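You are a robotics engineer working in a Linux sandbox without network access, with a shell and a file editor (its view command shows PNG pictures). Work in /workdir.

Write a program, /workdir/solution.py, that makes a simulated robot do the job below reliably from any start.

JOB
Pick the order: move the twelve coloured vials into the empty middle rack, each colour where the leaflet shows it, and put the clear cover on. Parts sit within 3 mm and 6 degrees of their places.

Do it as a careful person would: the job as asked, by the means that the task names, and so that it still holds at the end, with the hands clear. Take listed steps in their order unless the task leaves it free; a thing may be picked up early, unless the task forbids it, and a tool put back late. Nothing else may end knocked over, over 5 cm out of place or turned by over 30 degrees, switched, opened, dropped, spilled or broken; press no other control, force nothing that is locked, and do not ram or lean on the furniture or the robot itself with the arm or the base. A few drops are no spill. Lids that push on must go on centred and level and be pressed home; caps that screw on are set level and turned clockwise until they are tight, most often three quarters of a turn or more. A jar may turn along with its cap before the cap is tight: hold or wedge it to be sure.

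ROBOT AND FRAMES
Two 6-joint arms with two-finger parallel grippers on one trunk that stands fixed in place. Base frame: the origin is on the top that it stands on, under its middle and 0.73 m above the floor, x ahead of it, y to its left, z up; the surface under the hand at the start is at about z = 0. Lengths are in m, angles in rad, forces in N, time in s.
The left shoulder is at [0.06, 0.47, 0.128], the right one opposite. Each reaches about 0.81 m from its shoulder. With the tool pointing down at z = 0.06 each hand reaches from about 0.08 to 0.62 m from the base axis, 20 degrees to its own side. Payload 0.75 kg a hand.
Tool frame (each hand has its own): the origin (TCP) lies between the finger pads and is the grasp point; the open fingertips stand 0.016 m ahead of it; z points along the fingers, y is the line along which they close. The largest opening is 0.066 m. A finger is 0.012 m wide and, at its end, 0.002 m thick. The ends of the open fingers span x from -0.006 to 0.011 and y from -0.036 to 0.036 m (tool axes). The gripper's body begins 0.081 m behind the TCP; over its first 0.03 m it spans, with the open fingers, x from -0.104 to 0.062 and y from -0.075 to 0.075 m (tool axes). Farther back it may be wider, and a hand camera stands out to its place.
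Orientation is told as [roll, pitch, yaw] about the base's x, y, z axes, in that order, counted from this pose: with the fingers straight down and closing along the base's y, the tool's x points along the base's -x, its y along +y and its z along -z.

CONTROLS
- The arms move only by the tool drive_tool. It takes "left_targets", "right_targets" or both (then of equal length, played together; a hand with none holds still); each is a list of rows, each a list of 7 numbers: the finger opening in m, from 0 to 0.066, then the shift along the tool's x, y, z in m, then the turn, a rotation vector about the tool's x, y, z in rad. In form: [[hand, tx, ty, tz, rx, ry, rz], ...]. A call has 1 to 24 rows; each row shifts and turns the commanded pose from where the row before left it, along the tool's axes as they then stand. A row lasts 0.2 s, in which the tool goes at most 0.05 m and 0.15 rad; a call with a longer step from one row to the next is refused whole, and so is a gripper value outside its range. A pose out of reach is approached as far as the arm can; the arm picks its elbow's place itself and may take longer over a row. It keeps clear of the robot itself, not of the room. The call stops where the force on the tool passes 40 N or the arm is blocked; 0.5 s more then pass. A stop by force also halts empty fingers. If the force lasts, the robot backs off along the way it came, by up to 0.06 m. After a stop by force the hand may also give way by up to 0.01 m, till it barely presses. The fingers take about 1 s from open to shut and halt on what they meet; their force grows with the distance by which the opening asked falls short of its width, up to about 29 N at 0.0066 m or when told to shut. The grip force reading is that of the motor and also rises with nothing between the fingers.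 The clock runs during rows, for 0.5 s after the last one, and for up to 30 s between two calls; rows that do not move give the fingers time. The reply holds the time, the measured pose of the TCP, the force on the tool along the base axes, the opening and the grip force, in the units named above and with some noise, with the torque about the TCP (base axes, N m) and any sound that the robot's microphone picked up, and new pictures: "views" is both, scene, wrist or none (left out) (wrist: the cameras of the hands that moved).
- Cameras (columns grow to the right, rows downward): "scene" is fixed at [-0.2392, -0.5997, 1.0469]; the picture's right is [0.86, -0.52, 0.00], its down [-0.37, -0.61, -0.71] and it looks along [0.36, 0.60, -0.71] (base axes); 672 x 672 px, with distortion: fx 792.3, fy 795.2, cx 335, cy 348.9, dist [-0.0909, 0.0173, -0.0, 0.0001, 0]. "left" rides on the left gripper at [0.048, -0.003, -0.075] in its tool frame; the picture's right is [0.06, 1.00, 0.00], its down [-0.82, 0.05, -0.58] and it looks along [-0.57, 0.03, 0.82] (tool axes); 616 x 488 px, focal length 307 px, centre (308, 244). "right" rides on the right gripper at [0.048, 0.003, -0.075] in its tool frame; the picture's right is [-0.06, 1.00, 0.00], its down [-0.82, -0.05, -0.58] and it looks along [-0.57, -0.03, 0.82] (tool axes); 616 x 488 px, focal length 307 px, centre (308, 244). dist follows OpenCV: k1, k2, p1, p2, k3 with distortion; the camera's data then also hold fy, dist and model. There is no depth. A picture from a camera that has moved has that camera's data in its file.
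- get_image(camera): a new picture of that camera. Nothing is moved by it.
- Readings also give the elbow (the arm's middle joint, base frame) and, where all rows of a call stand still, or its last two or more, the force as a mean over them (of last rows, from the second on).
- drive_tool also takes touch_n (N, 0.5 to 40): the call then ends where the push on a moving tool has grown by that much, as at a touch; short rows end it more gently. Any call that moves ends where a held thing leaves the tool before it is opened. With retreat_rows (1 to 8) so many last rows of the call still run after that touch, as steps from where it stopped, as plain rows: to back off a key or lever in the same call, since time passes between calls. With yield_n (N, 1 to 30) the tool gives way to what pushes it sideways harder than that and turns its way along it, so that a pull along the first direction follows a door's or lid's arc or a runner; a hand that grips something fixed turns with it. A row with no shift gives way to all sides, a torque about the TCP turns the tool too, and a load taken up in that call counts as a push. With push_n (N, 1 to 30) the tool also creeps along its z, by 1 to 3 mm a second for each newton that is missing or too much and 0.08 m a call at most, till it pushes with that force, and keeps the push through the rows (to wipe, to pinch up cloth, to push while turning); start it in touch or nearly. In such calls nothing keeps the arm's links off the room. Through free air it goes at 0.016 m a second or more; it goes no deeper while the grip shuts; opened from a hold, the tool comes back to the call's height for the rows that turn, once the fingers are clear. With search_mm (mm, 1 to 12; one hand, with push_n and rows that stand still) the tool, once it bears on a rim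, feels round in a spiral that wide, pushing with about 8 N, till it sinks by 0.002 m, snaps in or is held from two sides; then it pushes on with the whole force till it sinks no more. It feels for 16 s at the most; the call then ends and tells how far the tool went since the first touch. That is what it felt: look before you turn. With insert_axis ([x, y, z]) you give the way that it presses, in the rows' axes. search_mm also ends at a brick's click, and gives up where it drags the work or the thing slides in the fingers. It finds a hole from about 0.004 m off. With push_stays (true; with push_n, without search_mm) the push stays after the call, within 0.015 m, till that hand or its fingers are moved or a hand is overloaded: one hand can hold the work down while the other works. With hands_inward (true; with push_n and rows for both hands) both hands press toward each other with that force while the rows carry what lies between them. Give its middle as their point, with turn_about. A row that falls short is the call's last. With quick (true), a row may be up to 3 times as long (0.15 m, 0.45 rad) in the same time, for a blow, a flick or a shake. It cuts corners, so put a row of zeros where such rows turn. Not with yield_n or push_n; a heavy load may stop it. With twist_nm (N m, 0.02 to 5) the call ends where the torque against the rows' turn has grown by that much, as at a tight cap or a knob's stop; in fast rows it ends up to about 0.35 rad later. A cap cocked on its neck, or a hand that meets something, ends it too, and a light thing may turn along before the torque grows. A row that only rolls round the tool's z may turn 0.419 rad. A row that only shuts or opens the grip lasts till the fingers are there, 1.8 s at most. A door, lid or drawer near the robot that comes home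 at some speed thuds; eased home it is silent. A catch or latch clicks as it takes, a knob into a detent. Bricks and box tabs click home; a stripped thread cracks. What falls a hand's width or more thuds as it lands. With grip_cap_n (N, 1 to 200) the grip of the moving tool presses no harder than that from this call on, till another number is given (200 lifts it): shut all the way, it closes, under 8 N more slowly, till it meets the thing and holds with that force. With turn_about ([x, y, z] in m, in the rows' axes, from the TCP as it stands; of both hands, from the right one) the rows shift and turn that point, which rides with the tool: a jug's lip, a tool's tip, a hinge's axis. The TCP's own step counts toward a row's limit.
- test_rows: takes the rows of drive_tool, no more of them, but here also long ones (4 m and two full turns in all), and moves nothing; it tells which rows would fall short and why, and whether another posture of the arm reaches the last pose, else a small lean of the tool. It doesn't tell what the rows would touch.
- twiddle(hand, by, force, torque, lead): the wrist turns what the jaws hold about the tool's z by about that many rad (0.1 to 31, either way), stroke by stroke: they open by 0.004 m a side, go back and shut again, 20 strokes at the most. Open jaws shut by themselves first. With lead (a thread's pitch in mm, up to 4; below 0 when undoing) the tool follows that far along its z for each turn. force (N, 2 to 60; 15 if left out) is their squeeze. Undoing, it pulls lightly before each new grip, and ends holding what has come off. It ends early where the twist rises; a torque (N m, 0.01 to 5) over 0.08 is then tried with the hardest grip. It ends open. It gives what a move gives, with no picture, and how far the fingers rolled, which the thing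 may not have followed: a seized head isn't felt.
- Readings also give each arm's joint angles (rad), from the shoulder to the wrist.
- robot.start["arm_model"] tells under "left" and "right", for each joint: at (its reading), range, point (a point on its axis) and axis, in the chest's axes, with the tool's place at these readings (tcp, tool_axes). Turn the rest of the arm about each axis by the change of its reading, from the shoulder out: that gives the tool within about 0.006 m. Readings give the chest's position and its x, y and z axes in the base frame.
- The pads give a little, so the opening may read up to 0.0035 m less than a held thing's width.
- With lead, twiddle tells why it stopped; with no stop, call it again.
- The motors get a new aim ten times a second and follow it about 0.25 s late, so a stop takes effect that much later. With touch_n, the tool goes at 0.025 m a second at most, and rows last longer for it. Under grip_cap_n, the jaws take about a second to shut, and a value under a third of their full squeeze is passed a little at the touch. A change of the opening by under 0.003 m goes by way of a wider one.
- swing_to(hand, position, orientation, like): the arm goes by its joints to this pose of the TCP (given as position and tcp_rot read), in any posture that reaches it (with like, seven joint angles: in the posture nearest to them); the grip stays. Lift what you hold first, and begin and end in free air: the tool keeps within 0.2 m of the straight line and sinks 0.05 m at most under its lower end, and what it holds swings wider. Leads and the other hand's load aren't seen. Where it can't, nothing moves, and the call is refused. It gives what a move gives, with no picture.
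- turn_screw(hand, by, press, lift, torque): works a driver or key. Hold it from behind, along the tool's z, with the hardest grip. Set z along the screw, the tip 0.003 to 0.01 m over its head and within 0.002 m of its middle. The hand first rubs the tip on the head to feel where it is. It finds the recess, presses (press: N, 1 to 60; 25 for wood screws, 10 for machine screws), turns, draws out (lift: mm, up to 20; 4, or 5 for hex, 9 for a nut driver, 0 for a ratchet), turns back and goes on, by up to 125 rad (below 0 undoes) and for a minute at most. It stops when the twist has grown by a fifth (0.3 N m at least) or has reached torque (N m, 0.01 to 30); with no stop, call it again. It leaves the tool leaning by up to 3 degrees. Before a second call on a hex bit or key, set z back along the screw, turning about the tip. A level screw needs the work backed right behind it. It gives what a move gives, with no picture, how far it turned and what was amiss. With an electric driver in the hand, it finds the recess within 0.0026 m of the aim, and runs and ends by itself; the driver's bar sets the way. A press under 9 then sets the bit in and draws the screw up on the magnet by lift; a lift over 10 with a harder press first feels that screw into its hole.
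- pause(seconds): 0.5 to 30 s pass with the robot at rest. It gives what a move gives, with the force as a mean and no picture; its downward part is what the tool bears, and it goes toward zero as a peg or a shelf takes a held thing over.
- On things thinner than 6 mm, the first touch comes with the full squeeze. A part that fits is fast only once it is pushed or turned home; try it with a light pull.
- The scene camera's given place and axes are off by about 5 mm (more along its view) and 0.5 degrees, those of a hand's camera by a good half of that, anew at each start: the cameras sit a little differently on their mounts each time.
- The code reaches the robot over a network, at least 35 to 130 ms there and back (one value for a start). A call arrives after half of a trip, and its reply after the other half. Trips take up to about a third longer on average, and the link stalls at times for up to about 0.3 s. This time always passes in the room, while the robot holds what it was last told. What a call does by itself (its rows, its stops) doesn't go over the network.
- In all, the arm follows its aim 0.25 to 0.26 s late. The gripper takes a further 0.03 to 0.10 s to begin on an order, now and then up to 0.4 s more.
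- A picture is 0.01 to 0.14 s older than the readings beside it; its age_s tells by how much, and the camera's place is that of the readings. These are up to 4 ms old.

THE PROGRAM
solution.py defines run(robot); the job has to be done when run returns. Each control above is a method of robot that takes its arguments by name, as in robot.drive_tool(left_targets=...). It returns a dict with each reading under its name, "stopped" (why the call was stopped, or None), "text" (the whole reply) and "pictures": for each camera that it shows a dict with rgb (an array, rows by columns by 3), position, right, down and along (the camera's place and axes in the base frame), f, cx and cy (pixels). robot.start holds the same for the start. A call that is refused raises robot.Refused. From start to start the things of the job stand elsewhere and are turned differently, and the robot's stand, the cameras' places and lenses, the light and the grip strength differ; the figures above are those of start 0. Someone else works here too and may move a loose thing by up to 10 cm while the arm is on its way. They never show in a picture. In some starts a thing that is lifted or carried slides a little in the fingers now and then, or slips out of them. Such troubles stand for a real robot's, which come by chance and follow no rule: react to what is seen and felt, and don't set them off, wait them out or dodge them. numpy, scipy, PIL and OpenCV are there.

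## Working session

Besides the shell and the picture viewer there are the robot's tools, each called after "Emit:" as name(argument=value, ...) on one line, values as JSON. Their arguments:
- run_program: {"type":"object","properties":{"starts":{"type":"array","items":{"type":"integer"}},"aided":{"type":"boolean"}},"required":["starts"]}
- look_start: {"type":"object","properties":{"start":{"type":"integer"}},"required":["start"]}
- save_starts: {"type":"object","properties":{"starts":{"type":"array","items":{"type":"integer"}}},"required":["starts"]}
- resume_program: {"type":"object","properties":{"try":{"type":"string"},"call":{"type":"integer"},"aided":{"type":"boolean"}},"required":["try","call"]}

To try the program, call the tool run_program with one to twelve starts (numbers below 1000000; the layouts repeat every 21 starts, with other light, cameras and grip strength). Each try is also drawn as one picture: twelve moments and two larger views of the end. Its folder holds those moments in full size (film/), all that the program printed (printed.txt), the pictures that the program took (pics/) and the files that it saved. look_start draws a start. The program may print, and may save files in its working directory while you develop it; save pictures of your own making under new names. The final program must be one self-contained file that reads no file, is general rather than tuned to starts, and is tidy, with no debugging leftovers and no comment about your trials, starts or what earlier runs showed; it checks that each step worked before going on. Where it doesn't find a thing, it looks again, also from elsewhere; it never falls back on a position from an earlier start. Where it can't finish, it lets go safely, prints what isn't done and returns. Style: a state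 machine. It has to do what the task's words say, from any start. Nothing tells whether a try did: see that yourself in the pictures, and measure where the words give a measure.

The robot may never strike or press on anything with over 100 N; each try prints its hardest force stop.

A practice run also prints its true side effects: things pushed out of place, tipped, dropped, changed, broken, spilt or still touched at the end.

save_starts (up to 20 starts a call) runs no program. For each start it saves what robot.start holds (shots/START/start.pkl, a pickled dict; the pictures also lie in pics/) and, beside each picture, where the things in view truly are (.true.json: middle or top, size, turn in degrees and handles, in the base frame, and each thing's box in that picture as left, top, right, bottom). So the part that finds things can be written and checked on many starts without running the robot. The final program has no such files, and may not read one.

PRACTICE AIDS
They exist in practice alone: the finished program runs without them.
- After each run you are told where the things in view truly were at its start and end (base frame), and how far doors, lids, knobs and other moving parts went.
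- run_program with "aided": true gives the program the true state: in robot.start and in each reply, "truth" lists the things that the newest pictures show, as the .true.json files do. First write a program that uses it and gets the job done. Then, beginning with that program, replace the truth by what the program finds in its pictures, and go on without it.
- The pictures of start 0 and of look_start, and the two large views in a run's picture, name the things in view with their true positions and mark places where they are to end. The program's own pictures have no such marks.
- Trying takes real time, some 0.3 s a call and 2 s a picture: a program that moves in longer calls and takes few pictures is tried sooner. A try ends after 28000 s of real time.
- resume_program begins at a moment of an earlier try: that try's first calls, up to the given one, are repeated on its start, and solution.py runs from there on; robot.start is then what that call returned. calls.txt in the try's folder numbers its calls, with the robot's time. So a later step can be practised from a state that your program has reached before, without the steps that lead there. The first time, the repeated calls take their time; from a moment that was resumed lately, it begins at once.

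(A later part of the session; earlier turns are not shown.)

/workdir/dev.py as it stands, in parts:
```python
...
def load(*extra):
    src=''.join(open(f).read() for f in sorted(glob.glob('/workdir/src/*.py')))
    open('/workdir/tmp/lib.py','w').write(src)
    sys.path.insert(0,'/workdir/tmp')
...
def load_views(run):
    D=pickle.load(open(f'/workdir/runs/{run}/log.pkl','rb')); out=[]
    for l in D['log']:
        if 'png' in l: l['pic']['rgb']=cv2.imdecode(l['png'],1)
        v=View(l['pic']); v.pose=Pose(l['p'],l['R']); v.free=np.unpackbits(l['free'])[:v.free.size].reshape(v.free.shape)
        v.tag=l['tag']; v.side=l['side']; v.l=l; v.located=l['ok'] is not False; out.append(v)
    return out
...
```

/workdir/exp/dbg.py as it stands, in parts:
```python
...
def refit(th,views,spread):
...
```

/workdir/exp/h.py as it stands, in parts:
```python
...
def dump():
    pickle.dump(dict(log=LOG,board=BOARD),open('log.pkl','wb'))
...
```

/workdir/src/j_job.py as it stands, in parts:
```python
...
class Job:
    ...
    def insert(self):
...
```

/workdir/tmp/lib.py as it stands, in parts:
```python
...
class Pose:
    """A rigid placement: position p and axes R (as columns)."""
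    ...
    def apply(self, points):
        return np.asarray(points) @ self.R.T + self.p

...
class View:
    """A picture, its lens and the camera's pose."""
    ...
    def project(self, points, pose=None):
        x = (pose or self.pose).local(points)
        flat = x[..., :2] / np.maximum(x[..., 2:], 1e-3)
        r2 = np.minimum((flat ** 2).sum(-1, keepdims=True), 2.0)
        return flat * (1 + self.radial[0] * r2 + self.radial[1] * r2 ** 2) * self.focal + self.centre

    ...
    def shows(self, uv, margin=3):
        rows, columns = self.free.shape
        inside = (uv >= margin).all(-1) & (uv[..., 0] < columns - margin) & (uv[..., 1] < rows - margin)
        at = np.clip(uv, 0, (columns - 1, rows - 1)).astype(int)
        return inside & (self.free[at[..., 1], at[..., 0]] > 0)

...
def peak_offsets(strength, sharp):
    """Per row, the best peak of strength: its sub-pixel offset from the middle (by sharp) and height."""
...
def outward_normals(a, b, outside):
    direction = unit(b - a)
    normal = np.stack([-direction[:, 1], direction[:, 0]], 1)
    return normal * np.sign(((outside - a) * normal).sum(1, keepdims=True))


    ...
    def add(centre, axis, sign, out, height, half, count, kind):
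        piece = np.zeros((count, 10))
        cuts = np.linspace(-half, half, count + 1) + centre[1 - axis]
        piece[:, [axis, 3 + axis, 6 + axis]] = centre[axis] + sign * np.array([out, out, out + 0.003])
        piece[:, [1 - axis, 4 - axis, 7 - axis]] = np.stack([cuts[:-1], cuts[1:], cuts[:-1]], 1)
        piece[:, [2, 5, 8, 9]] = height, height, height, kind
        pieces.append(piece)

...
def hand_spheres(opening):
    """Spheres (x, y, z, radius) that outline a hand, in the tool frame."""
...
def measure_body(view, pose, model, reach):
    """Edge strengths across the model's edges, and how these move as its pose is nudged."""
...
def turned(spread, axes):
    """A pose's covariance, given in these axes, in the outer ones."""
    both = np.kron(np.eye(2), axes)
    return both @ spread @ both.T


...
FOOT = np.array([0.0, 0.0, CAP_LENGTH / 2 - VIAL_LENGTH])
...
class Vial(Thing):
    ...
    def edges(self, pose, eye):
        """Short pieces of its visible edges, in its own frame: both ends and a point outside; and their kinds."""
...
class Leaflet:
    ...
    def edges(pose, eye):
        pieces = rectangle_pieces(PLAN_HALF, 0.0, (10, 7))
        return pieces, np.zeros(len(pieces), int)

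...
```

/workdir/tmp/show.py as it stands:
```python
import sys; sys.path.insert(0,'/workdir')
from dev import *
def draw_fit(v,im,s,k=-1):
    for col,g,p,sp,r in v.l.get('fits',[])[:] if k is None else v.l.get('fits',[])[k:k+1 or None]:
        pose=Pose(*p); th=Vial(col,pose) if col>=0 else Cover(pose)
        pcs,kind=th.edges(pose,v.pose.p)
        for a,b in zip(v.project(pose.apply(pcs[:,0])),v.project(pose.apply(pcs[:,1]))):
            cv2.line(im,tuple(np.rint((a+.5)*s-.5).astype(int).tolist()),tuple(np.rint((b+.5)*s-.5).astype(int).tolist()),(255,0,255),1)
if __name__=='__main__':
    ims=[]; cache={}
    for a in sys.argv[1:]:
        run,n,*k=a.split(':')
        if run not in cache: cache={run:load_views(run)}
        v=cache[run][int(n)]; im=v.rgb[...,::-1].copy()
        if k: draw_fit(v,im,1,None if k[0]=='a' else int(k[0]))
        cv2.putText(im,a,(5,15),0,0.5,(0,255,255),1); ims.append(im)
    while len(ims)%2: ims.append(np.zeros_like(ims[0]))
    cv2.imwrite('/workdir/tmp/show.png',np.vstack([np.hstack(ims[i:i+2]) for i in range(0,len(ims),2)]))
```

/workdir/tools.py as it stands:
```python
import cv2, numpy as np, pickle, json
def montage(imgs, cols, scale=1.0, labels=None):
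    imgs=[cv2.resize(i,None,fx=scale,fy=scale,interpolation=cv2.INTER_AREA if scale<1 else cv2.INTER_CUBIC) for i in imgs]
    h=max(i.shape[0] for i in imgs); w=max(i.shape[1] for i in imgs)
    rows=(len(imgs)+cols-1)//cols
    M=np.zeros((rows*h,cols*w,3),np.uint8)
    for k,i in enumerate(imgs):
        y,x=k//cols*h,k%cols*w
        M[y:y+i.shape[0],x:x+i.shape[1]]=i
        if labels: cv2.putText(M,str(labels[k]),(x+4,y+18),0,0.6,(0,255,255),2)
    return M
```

```bash
cd /workdir && sed -n 130,161p runs/017_start210/out.txt | sed -E 's/\| left_wrist_force.*left_elbow//; s/\| right_position.*//; s/ +/ /g' | cut -c1-260; sed -n 352,358p runs/017_start210/out.txt | cut -c1-200; python3 - <<'E'
import pickle,numpy as np
np.set_printoptions(precision=3,suppress=True)
for run,n in (('017_start210',152),('016_start105',196)):
    D=pickle.load(open(f'/workdir/runs/{run}/log.pkl','rb'))
    for k in (n-1,n): l=D['log'][k]; print(run,k,l['side'],l['tool'][0],l['q'])
E
python3 tmp/show.py 017_start210:68:0 017_start210:68:5 017_start210:70:0 017_start210:152
```

```text
 creep r [-1.8 -0.5 0.2 1.7] t [-0.2 -0. 0.4 0.1] z [-10. -9. -6. 1.] F [-3. -3. -4. -3.]
 fit pic 64 0.92 step [ 0.1 0.1 -0.3 1.5 -3.4 -0. ] tilt 0.2 err(tool) [-0.1 0. 0.3] true tilt 0
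 votes black 0.53 1
CHOOSE call 273 t 392.2 real 748
 -> TAKE left 0 [-110.4 324.2 41.1] well 6 val -2.6 beta 30.0 hold [ 3.3 0. 12. ] tool [-108.8 321.5 53.2] q [-0.7 0. 2.3 0.2 1.3 -2.8]
TAKE call 273 t 392.2 real 748
 pic 65 left loc False [0. 0. 0. 0. 0. 0.] 
 fit pic 65 0.76 step [ 0.2 0.5 -0.3 -0.2 0. 0. ] tilt 0.0 err(tool) [-0.5 -0.2 0.5] true tilt 0
 pic 66 left loc False [0. 0. 0. 0. 0. 0.] 
 fit pic 66 0.69 step [-1.1 1.1 -0.9 0.4 0.6 -0. ] tilt 0.1 err(tool) [-1.4 0.2 2.1] true tilt 0
 TEXT time: 400.0 | left_position: [0.1856, 0.4142, 0.0705] | left_tcp_rot: [0.007, -0.541, 2.016] : [0.0568, 0.4731, 0.434] | left hand out of reach, approached as far as the arm can: row 1 (row 1: the arm would meet the robot's body; short by 0.004 m and 0.0
 creep r [0.3] t [-0.6] z [16.] F [2.]
 TROUBLE OutOfReach('the left arm falls short')
RECOVER call 278 t 400.0 real 760
CHOOSE call 278 t 400.0 real 760
 -> TAKE left 0 [-111.3 325.9 39.9] well 6 val -3.5 beta -45.0 hold [ 3.3 0. 13.5] tool [-99.4 325.9 47.1] q [-0.2 0.3 2.2 -0.1 1.5 -0.1]
TAKE call 278 t 400.0 real 762
 pic 67 left loc False [0. 0. 0. 0. 0. 0.] 
 fit pic 67 0.64 step [ 0.6 -1.5 0.6 1. -0.5 -0.1] tilt 0.1 err(tool) [0.2 0.4 0.9] true tilt 0
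 creep r [-0.8 -0.4 0.6 0.4 -0.8] t [-1.1 -0.9 -0.4 0.7 0.7] z [14. 11. 7. 2. -0.] F [3. 3. 3. 3. 2.]
CARRY call 289 t 420.6 real 791
 pic 68 left loc False [0. 0. 0. 0. 0. 0.] 
 held pic 68 0.72 step [ -4.3 0. -4.3 -0.4 -166.4 0.2] tilt 24.4 err(tool) [ 6.3 -0.2 10.8] true tilt 1 [0.4, 0.47, 0.52, 0.3, 0.54, 0.72, 0.17, 0.4, 0.24]
 -> SET_DOWN left 0 [-116. 324.9 113.2] well 6 val -3.3 beta -20.0 hold [ 4.4 -0. 18.5] tool [-177.3 69.8 56.9] q [-1.4 0.4 1.7 0. 1.4 -0. ]
SET_DOWN call 289 t 420.6 real 792
 held pic 69 0.73 step [ 0.1 -0.4 0.6 12.2 3.1 0. ] tilt 2.5 err(tool) [ 6.3 -0.7 9.1] true tilt 22 
 pic 70 left loc False [0. 0. 0. 0. 0. 0.] (0.57, 14)
 held pic 70 0.8 step [0.1 0. 0.3 4.8 1.4 0. ] tilt 0.1 err(tool) [ 7.1 -0.9 8.6] true tilt 25 
 creep r [ 0.4 0.1 0. 0. -0.3 -0.3 -0.2 1. -0.2] t [ 1.5 0.8 -0.2 -0.5 -0.4 -0.4 -0.6 -0.6 0.1] z [21. 19. 16. 13. 10. 7. 4. 1. -0.] F [3. 3. 3. 3. 3. 2. 3. 3. 2.]
 creep r [-0.2 -0.2 -0.2] t [1.3 1.5 0.5] z [-7. -2. -0.] F [-4. -4. -6.]
 fit pic 71 0.0 step [-0. -0. 0. -0. 0. -0.] tilt 0.0 err(tool) [ 9.3 1.1 -14.8] true tilt 89
 TROUBLE Trouble('the thing is not where it was put')
CHOOSE_COVER call 640 t 954.4 real 1776
   -> TAKE left None [ -90.1 -173.2    8.3] well 11 val -0.7 beta 10.0 hold [11.7  0.  59.8] tool [ -89.1 -173.6   69.2] q [-1.4  1.   0.7  0.2  1.4 -0.8]
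TAKE call 640 t 954.4 real 1776
   fit pic 152 0.22 step [-1.5 -0.8 -0.4 -0.7  0.4 -0.4] tilt 0.2 err(tool) [-0.4 10.6  0.9] true tilt 0
  TROUBLE Trouble('the thing to take is not where it was')
RECOVER call 642 t 964.9 real 1793
SURVEY call 643 t 966.8 real 1797
017_start210 151 right [-0.072 -0.028  0.175] [ 1.413  0.76   0.769 -0.341  1.354  0.936]
017_start210 152 left [-0.077 -0.165  0.082] [-1.353  0.963  0.682  0.171  1.416 -0.823]
016_start105 195 right [-0.075 -0.034  0.176] [ 1.419  0.736  0.806 -0.351  1.347  0.952]
016_start105 196 left [-0.077 -0.168  0.085] [-1.365  0.964  0.672  0.198  1.418 -0.84 ]
```

View /workdir/tmp/show.png

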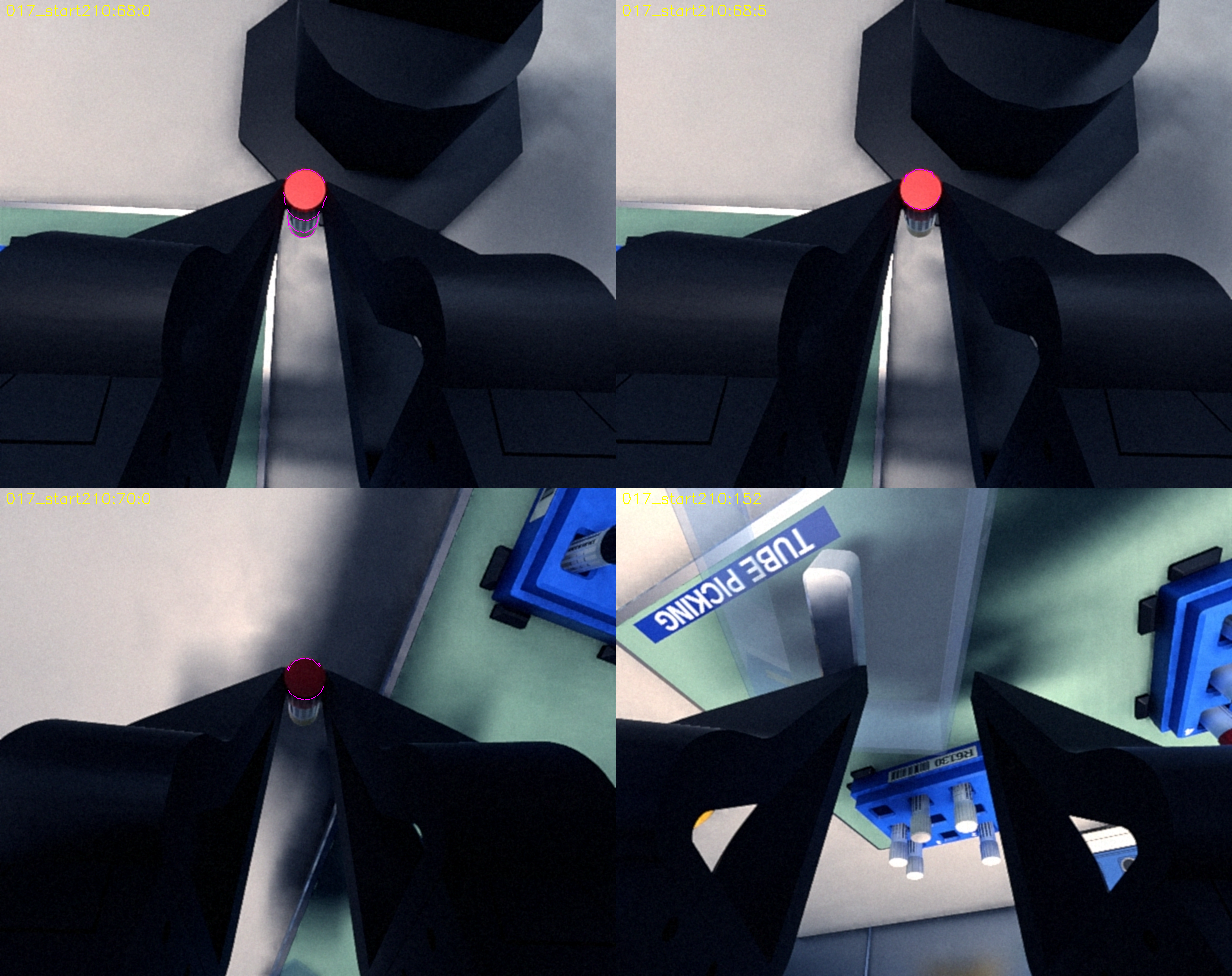

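```bash
cd /workdir && cat > tmp/zoom.py <<'E'
import sys; sys.path.insert(0,'/workdir'); sys.path.insert(0,'/workdir/tmp')
from dev import *
from show import draw_fit
ims=[]; cache={}
for a in sys.argv[1:]:
    run,n,*k=a.split(':')
    if run not in cache: cache={run:load_views(run)}
    v=cache[run][int(n)]; s=3; im=cv2.resize((255*(v.rgb[...,::-1]/255.)**0.7).astype(np.uint8),None,fx=s,fy=s,interpolation=cv2.INTER_CUBIC)
    if k: draw_fit(v,im,s,int(k[0]))
    c=(v.project(Pose(*v.l['fits'][0][1]).apply(FOOT*0.4))*s).astype(int); im=np.pad(im,((200,200),(150,150),(0,0)))[c[1]:c[1]+400,c[0]:c[0]+300].copy()
    cv2.putText(im,a[9:],(5,15),0,0.5,(0,255,255),1); ims.append(im)
while len(ims)%4: ims.append(np.zeros_like(ims[0]))
cv2.imwrite('/workdir/tmp/show.png',np.vstack([np.hstack(ims[i:i+4]) for i in range(0,len(ims),4)]))
E
python3 tmp/zoom.py 016_start105:135:0 016_start105:135:1 017_start210:102:0 017_start210:102:2 017_start210:68:0 017_start210:68:5 016_start105:129:0 016_start105:129:1
python3 - <<'E'
import sys; sys.path.insert(0,'/workdir')
from dev import *
# height of the lowest fingertip point at the first picture of each TAKE (planned: 0.074)
R=[]
for f in sorted(glob.glob('/workdir/runs/01[467]_start*/log.pkl')):
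    D=pickle.load(open(f,'rb'))['log']
    for a,b in zip(D,D[1:]):
        if b['tag']=='take' and a['tag']!='take' and b['ok']:
            t=Pose(*b['tool']); S=hand_spheres(b['width']); R.append([(t.apply(S[:,:3])[:,2]-S[:,3]).min()*1000-74,b['q'][2],abs(b['q'][1]-a['q'][1]) if a['side']==b['side'] else 9,b['q'][1]-a['q'][1]])
R=np.array(R); print(len(R),np.percentile(R[:,0],[0,2,10,50,90,98,100]))
for lo,hi in ((0,.9),(.9,1.3),(1.3,1.8),(1.8,3)):
    k=(R[:,1]>=lo)&(R[:,1]<hi); print('elbow',lo,hi,k.sum(),np.percentile(R[k,0],[0,10,50,90,100]))
E
```

```text
258 [-17.67 -13.89  -9.51   0.38   4.21   6.08   9.2 ]
elbow 0 0.9 25 [-14.1  -11.97  -3.39   1.07   5.56]
elbow 0.9 1.3 34 [-17.67 -14.79  -5.65   1.79   3.2 ]
elbow 1.3 1.8 100 [-11.82  -7.66   0.1    3.73   5.18]
elbow 1.8 3 99 [-10.88  -4.42   2.58   4.84   9.2 ]
```

View /workdir/tmp/show.png

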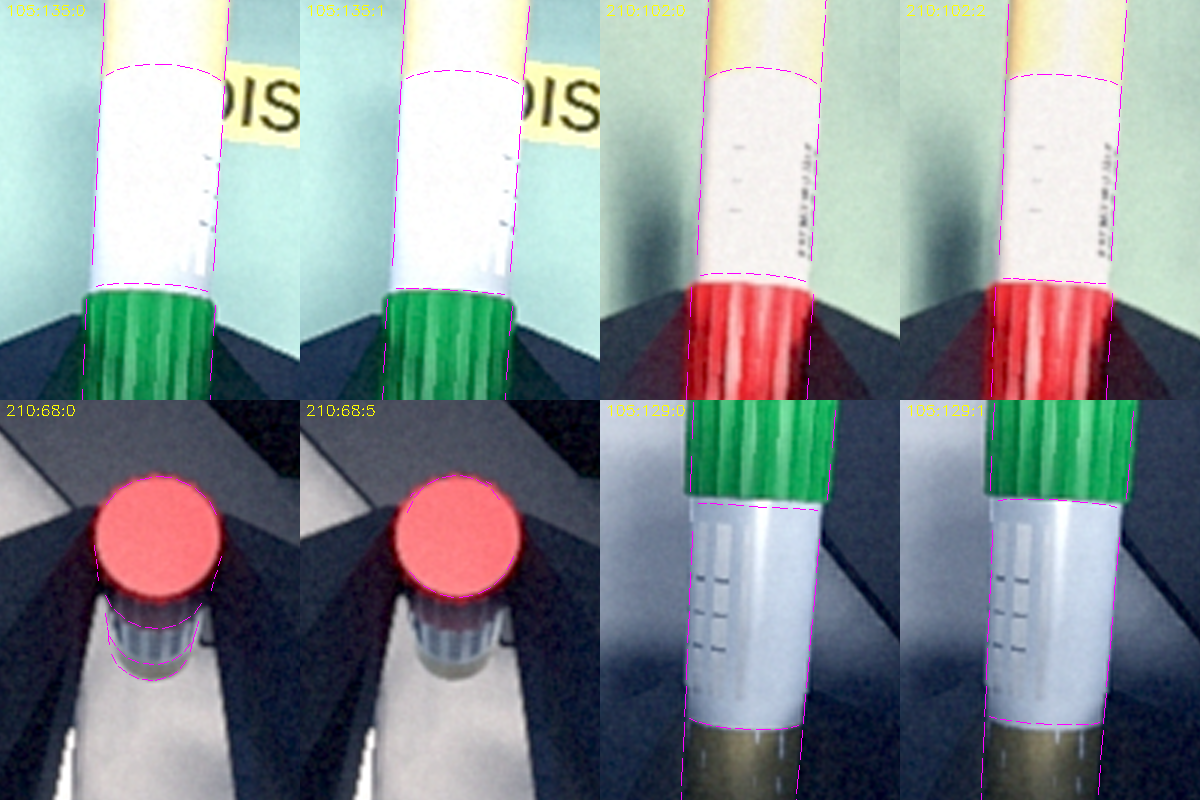

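```bash
cd /workdir && cat > tmp/held.py <<'E'
import sys; sys.path.insert(0,'/workdir')
from dev import *
# collect the held pictures of some runs
out=[]
for run in sys.argv[1:]:
    V=load_views(run); board=pickle.load(open(f'/workdir/runs/{run}/log.pkl','rb'))['board']
    for n,v in enumerate(V):
        l=v.l
        if 'fits' in l and 0.006<l['width']<0.016:
            col,g,p,sp,r=l['fits'][0]; c=Pose(*g).apply([0,0,-0.017] if col>=0 else [0,0,0.0295])
            T=[t for t in l['truth'] if ('vial' in t['name'])==(col>=0)]
            t=min(T,key=lambda t:np.linalg.norm(np.array(t['centre'])-board-c),default=None)
            out.append(dict(run=run,n=n,png=l['png'],pic={k:x for k,x in l['pic'].items() if k!='rgb'},free=l['free'],p=l['p'],R=l['R'],ok=l['ok'],tool=l['tool'],col=col,guess=g,fit=p,share=r,true=t and (np.array(t['centre'])-board,t['tilt'])))
pickle.dump(out,open('/workdir/tmp/held.pkl','wb')); print(len(out))
E
python3 tmp/held.py 014_start8 014_start14 014_start20 014_start1 016_start109 016_start120 016_start107 016_start111 017_start210 017_start220 017_start221 017_start227 017_start228 017_start229
cat > tmp/res.py <<'E'
import sys; sys.path.insert(0,'/workdir')
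from dev import *
H=pickle.load(open('/workdir/tmp/held.pkl','rb'))
def view_of(h):
    v=View(dict(h['pic'],rgb=cv2.imdecode(h['png'],1))); v.pose=Pose(h['p'],h['R']); v.free=np.unpackbits(h['free'])[:v.free.size].reshape(v.free.shape); return v
def beta(h):
    R=h['tool'][1].T@h['guess'][1]; return np.degrees(np.arctan2(-R[0,2],-R[2,2]))
if __name__=='__main__':
  R={}
  for h in H:
    if h['col']<0 or h['share']<0.5: continue
    v=view_of(h); th=Vial(h['col'],Pose(*h['guess'])); th.refit([v],turned(th.play,h['tool'][1]))
    pcs,kind=th.edges(th.pose,v.pose.p); a,b,o=(v.project(th.pose.apply(pcs[:,k])) for k in range(3)); nrm=outward_normals(a,b,o)
    use=v.shows((a+b)/2-2*nrm,1)&v.shows((a+b)/2+2*nrm,1)
    st,sh,J,k=measure_body(v,th.pose,th,6); off,hh=peak_offsets(np.minimum(st,1+0.1*st),sh)
    px=np.abs(((o-(a+b)/2)*nrm).sum(1))[use]/2; pcs=pcs[use]
    isarc=np.abs(pcs[:,0,2]-pcs[:,1,2])<1e-6
    name=np.where(isarc,np.char.add('arc',np.round(pcs[:,0,2]*1000).astype(int).astype(str)),np.where(k==0,'capside','tube'))
    b=beta(h); g=int(np.digitize(b,[-75,-25,5,25,45,75]))
    for nm in set(name):
        m=(name==nm)&(hh>0.5)
        if m.sum()>=3: R.setdefault((g,nm),[]).append((np.median(off[m]),np.median(px[m])))
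  for g in range(7): print(['<-75','-52','0','10-20','30','42-60','>75'][g],'  '.join(f"{nm}: {np.median([r[0] for r in R[k]]):+.2f}px/{np.median([r[1] for r in R[k]]):.1f} ({len(R[k])})" for k in sorted(R) if k[0]==g for nm in [k[1]]))
E
python3 tmp/res.py
```

```text
664
<-75 arc-27: -0.34px/2.5 (18)  arc-38: -0.07px/2.0 (18)  arc-7: -2.11px/3.3 (13)  arc7: -0.05px/3.7 (18)  capside: +0.83px/3.4 (15)  tube: -0.04px/2.9 (15)
-52 arc-27: -0.12px/0.5 (9)  arc-38: -0.08px/0.5 (8)  arc-7: +0.08px/0.9 (3)  arc7: +0.02px/1.5 (7)  tube: -0.15px/2.3 (9)
0 arc-27: +0.33px/0.8 (277)  arc-38: +0.14px/0.6 (275)  arc-7: -0.05px/1.2 (273)  arc7: -0.16px/1.8 (123)  capside: +0.01px/3.1 (2)  tube: +0.09px/2.6 (278)
10-20 arc-27: +0.28px/1.3 (207)  arc-38: +0.18px/1.0 (206)  arc-7: -0.26px/1.8 (207)  arc7: -0.31px/2.4 (142)  tube: +0.06px/2.7 (207)
30 arc-27: -0.07px/1.9 (21)  arc-38: +0.04px/1.7 (21)  arc-7: -0.64px/2.4 (21)  arc7: -0.23px/2.6 (21)  tube: -0.01px/2.8 (21)
42-60 arc-27: -0.40px/3.3 (57)  arc-38: -0.04px/3.3 (57)  arc-7: -1.13px/3.3 (57)  arc7: -0.30px/3.1 (56)  capside: +1.03px/3.1 (3)  tube: -0.11px/3.2 (57)
>75 arc-27: -0.64px/2.6 (24)  arc-38: -0.08px/3.1 (24)  arc-7: -1.18px/1.6 (20)  arc7: -0.03px/1.2 (23)  capside: +0.16px/2.5 (9)  tube: -0.11px/3.5 (12)
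```

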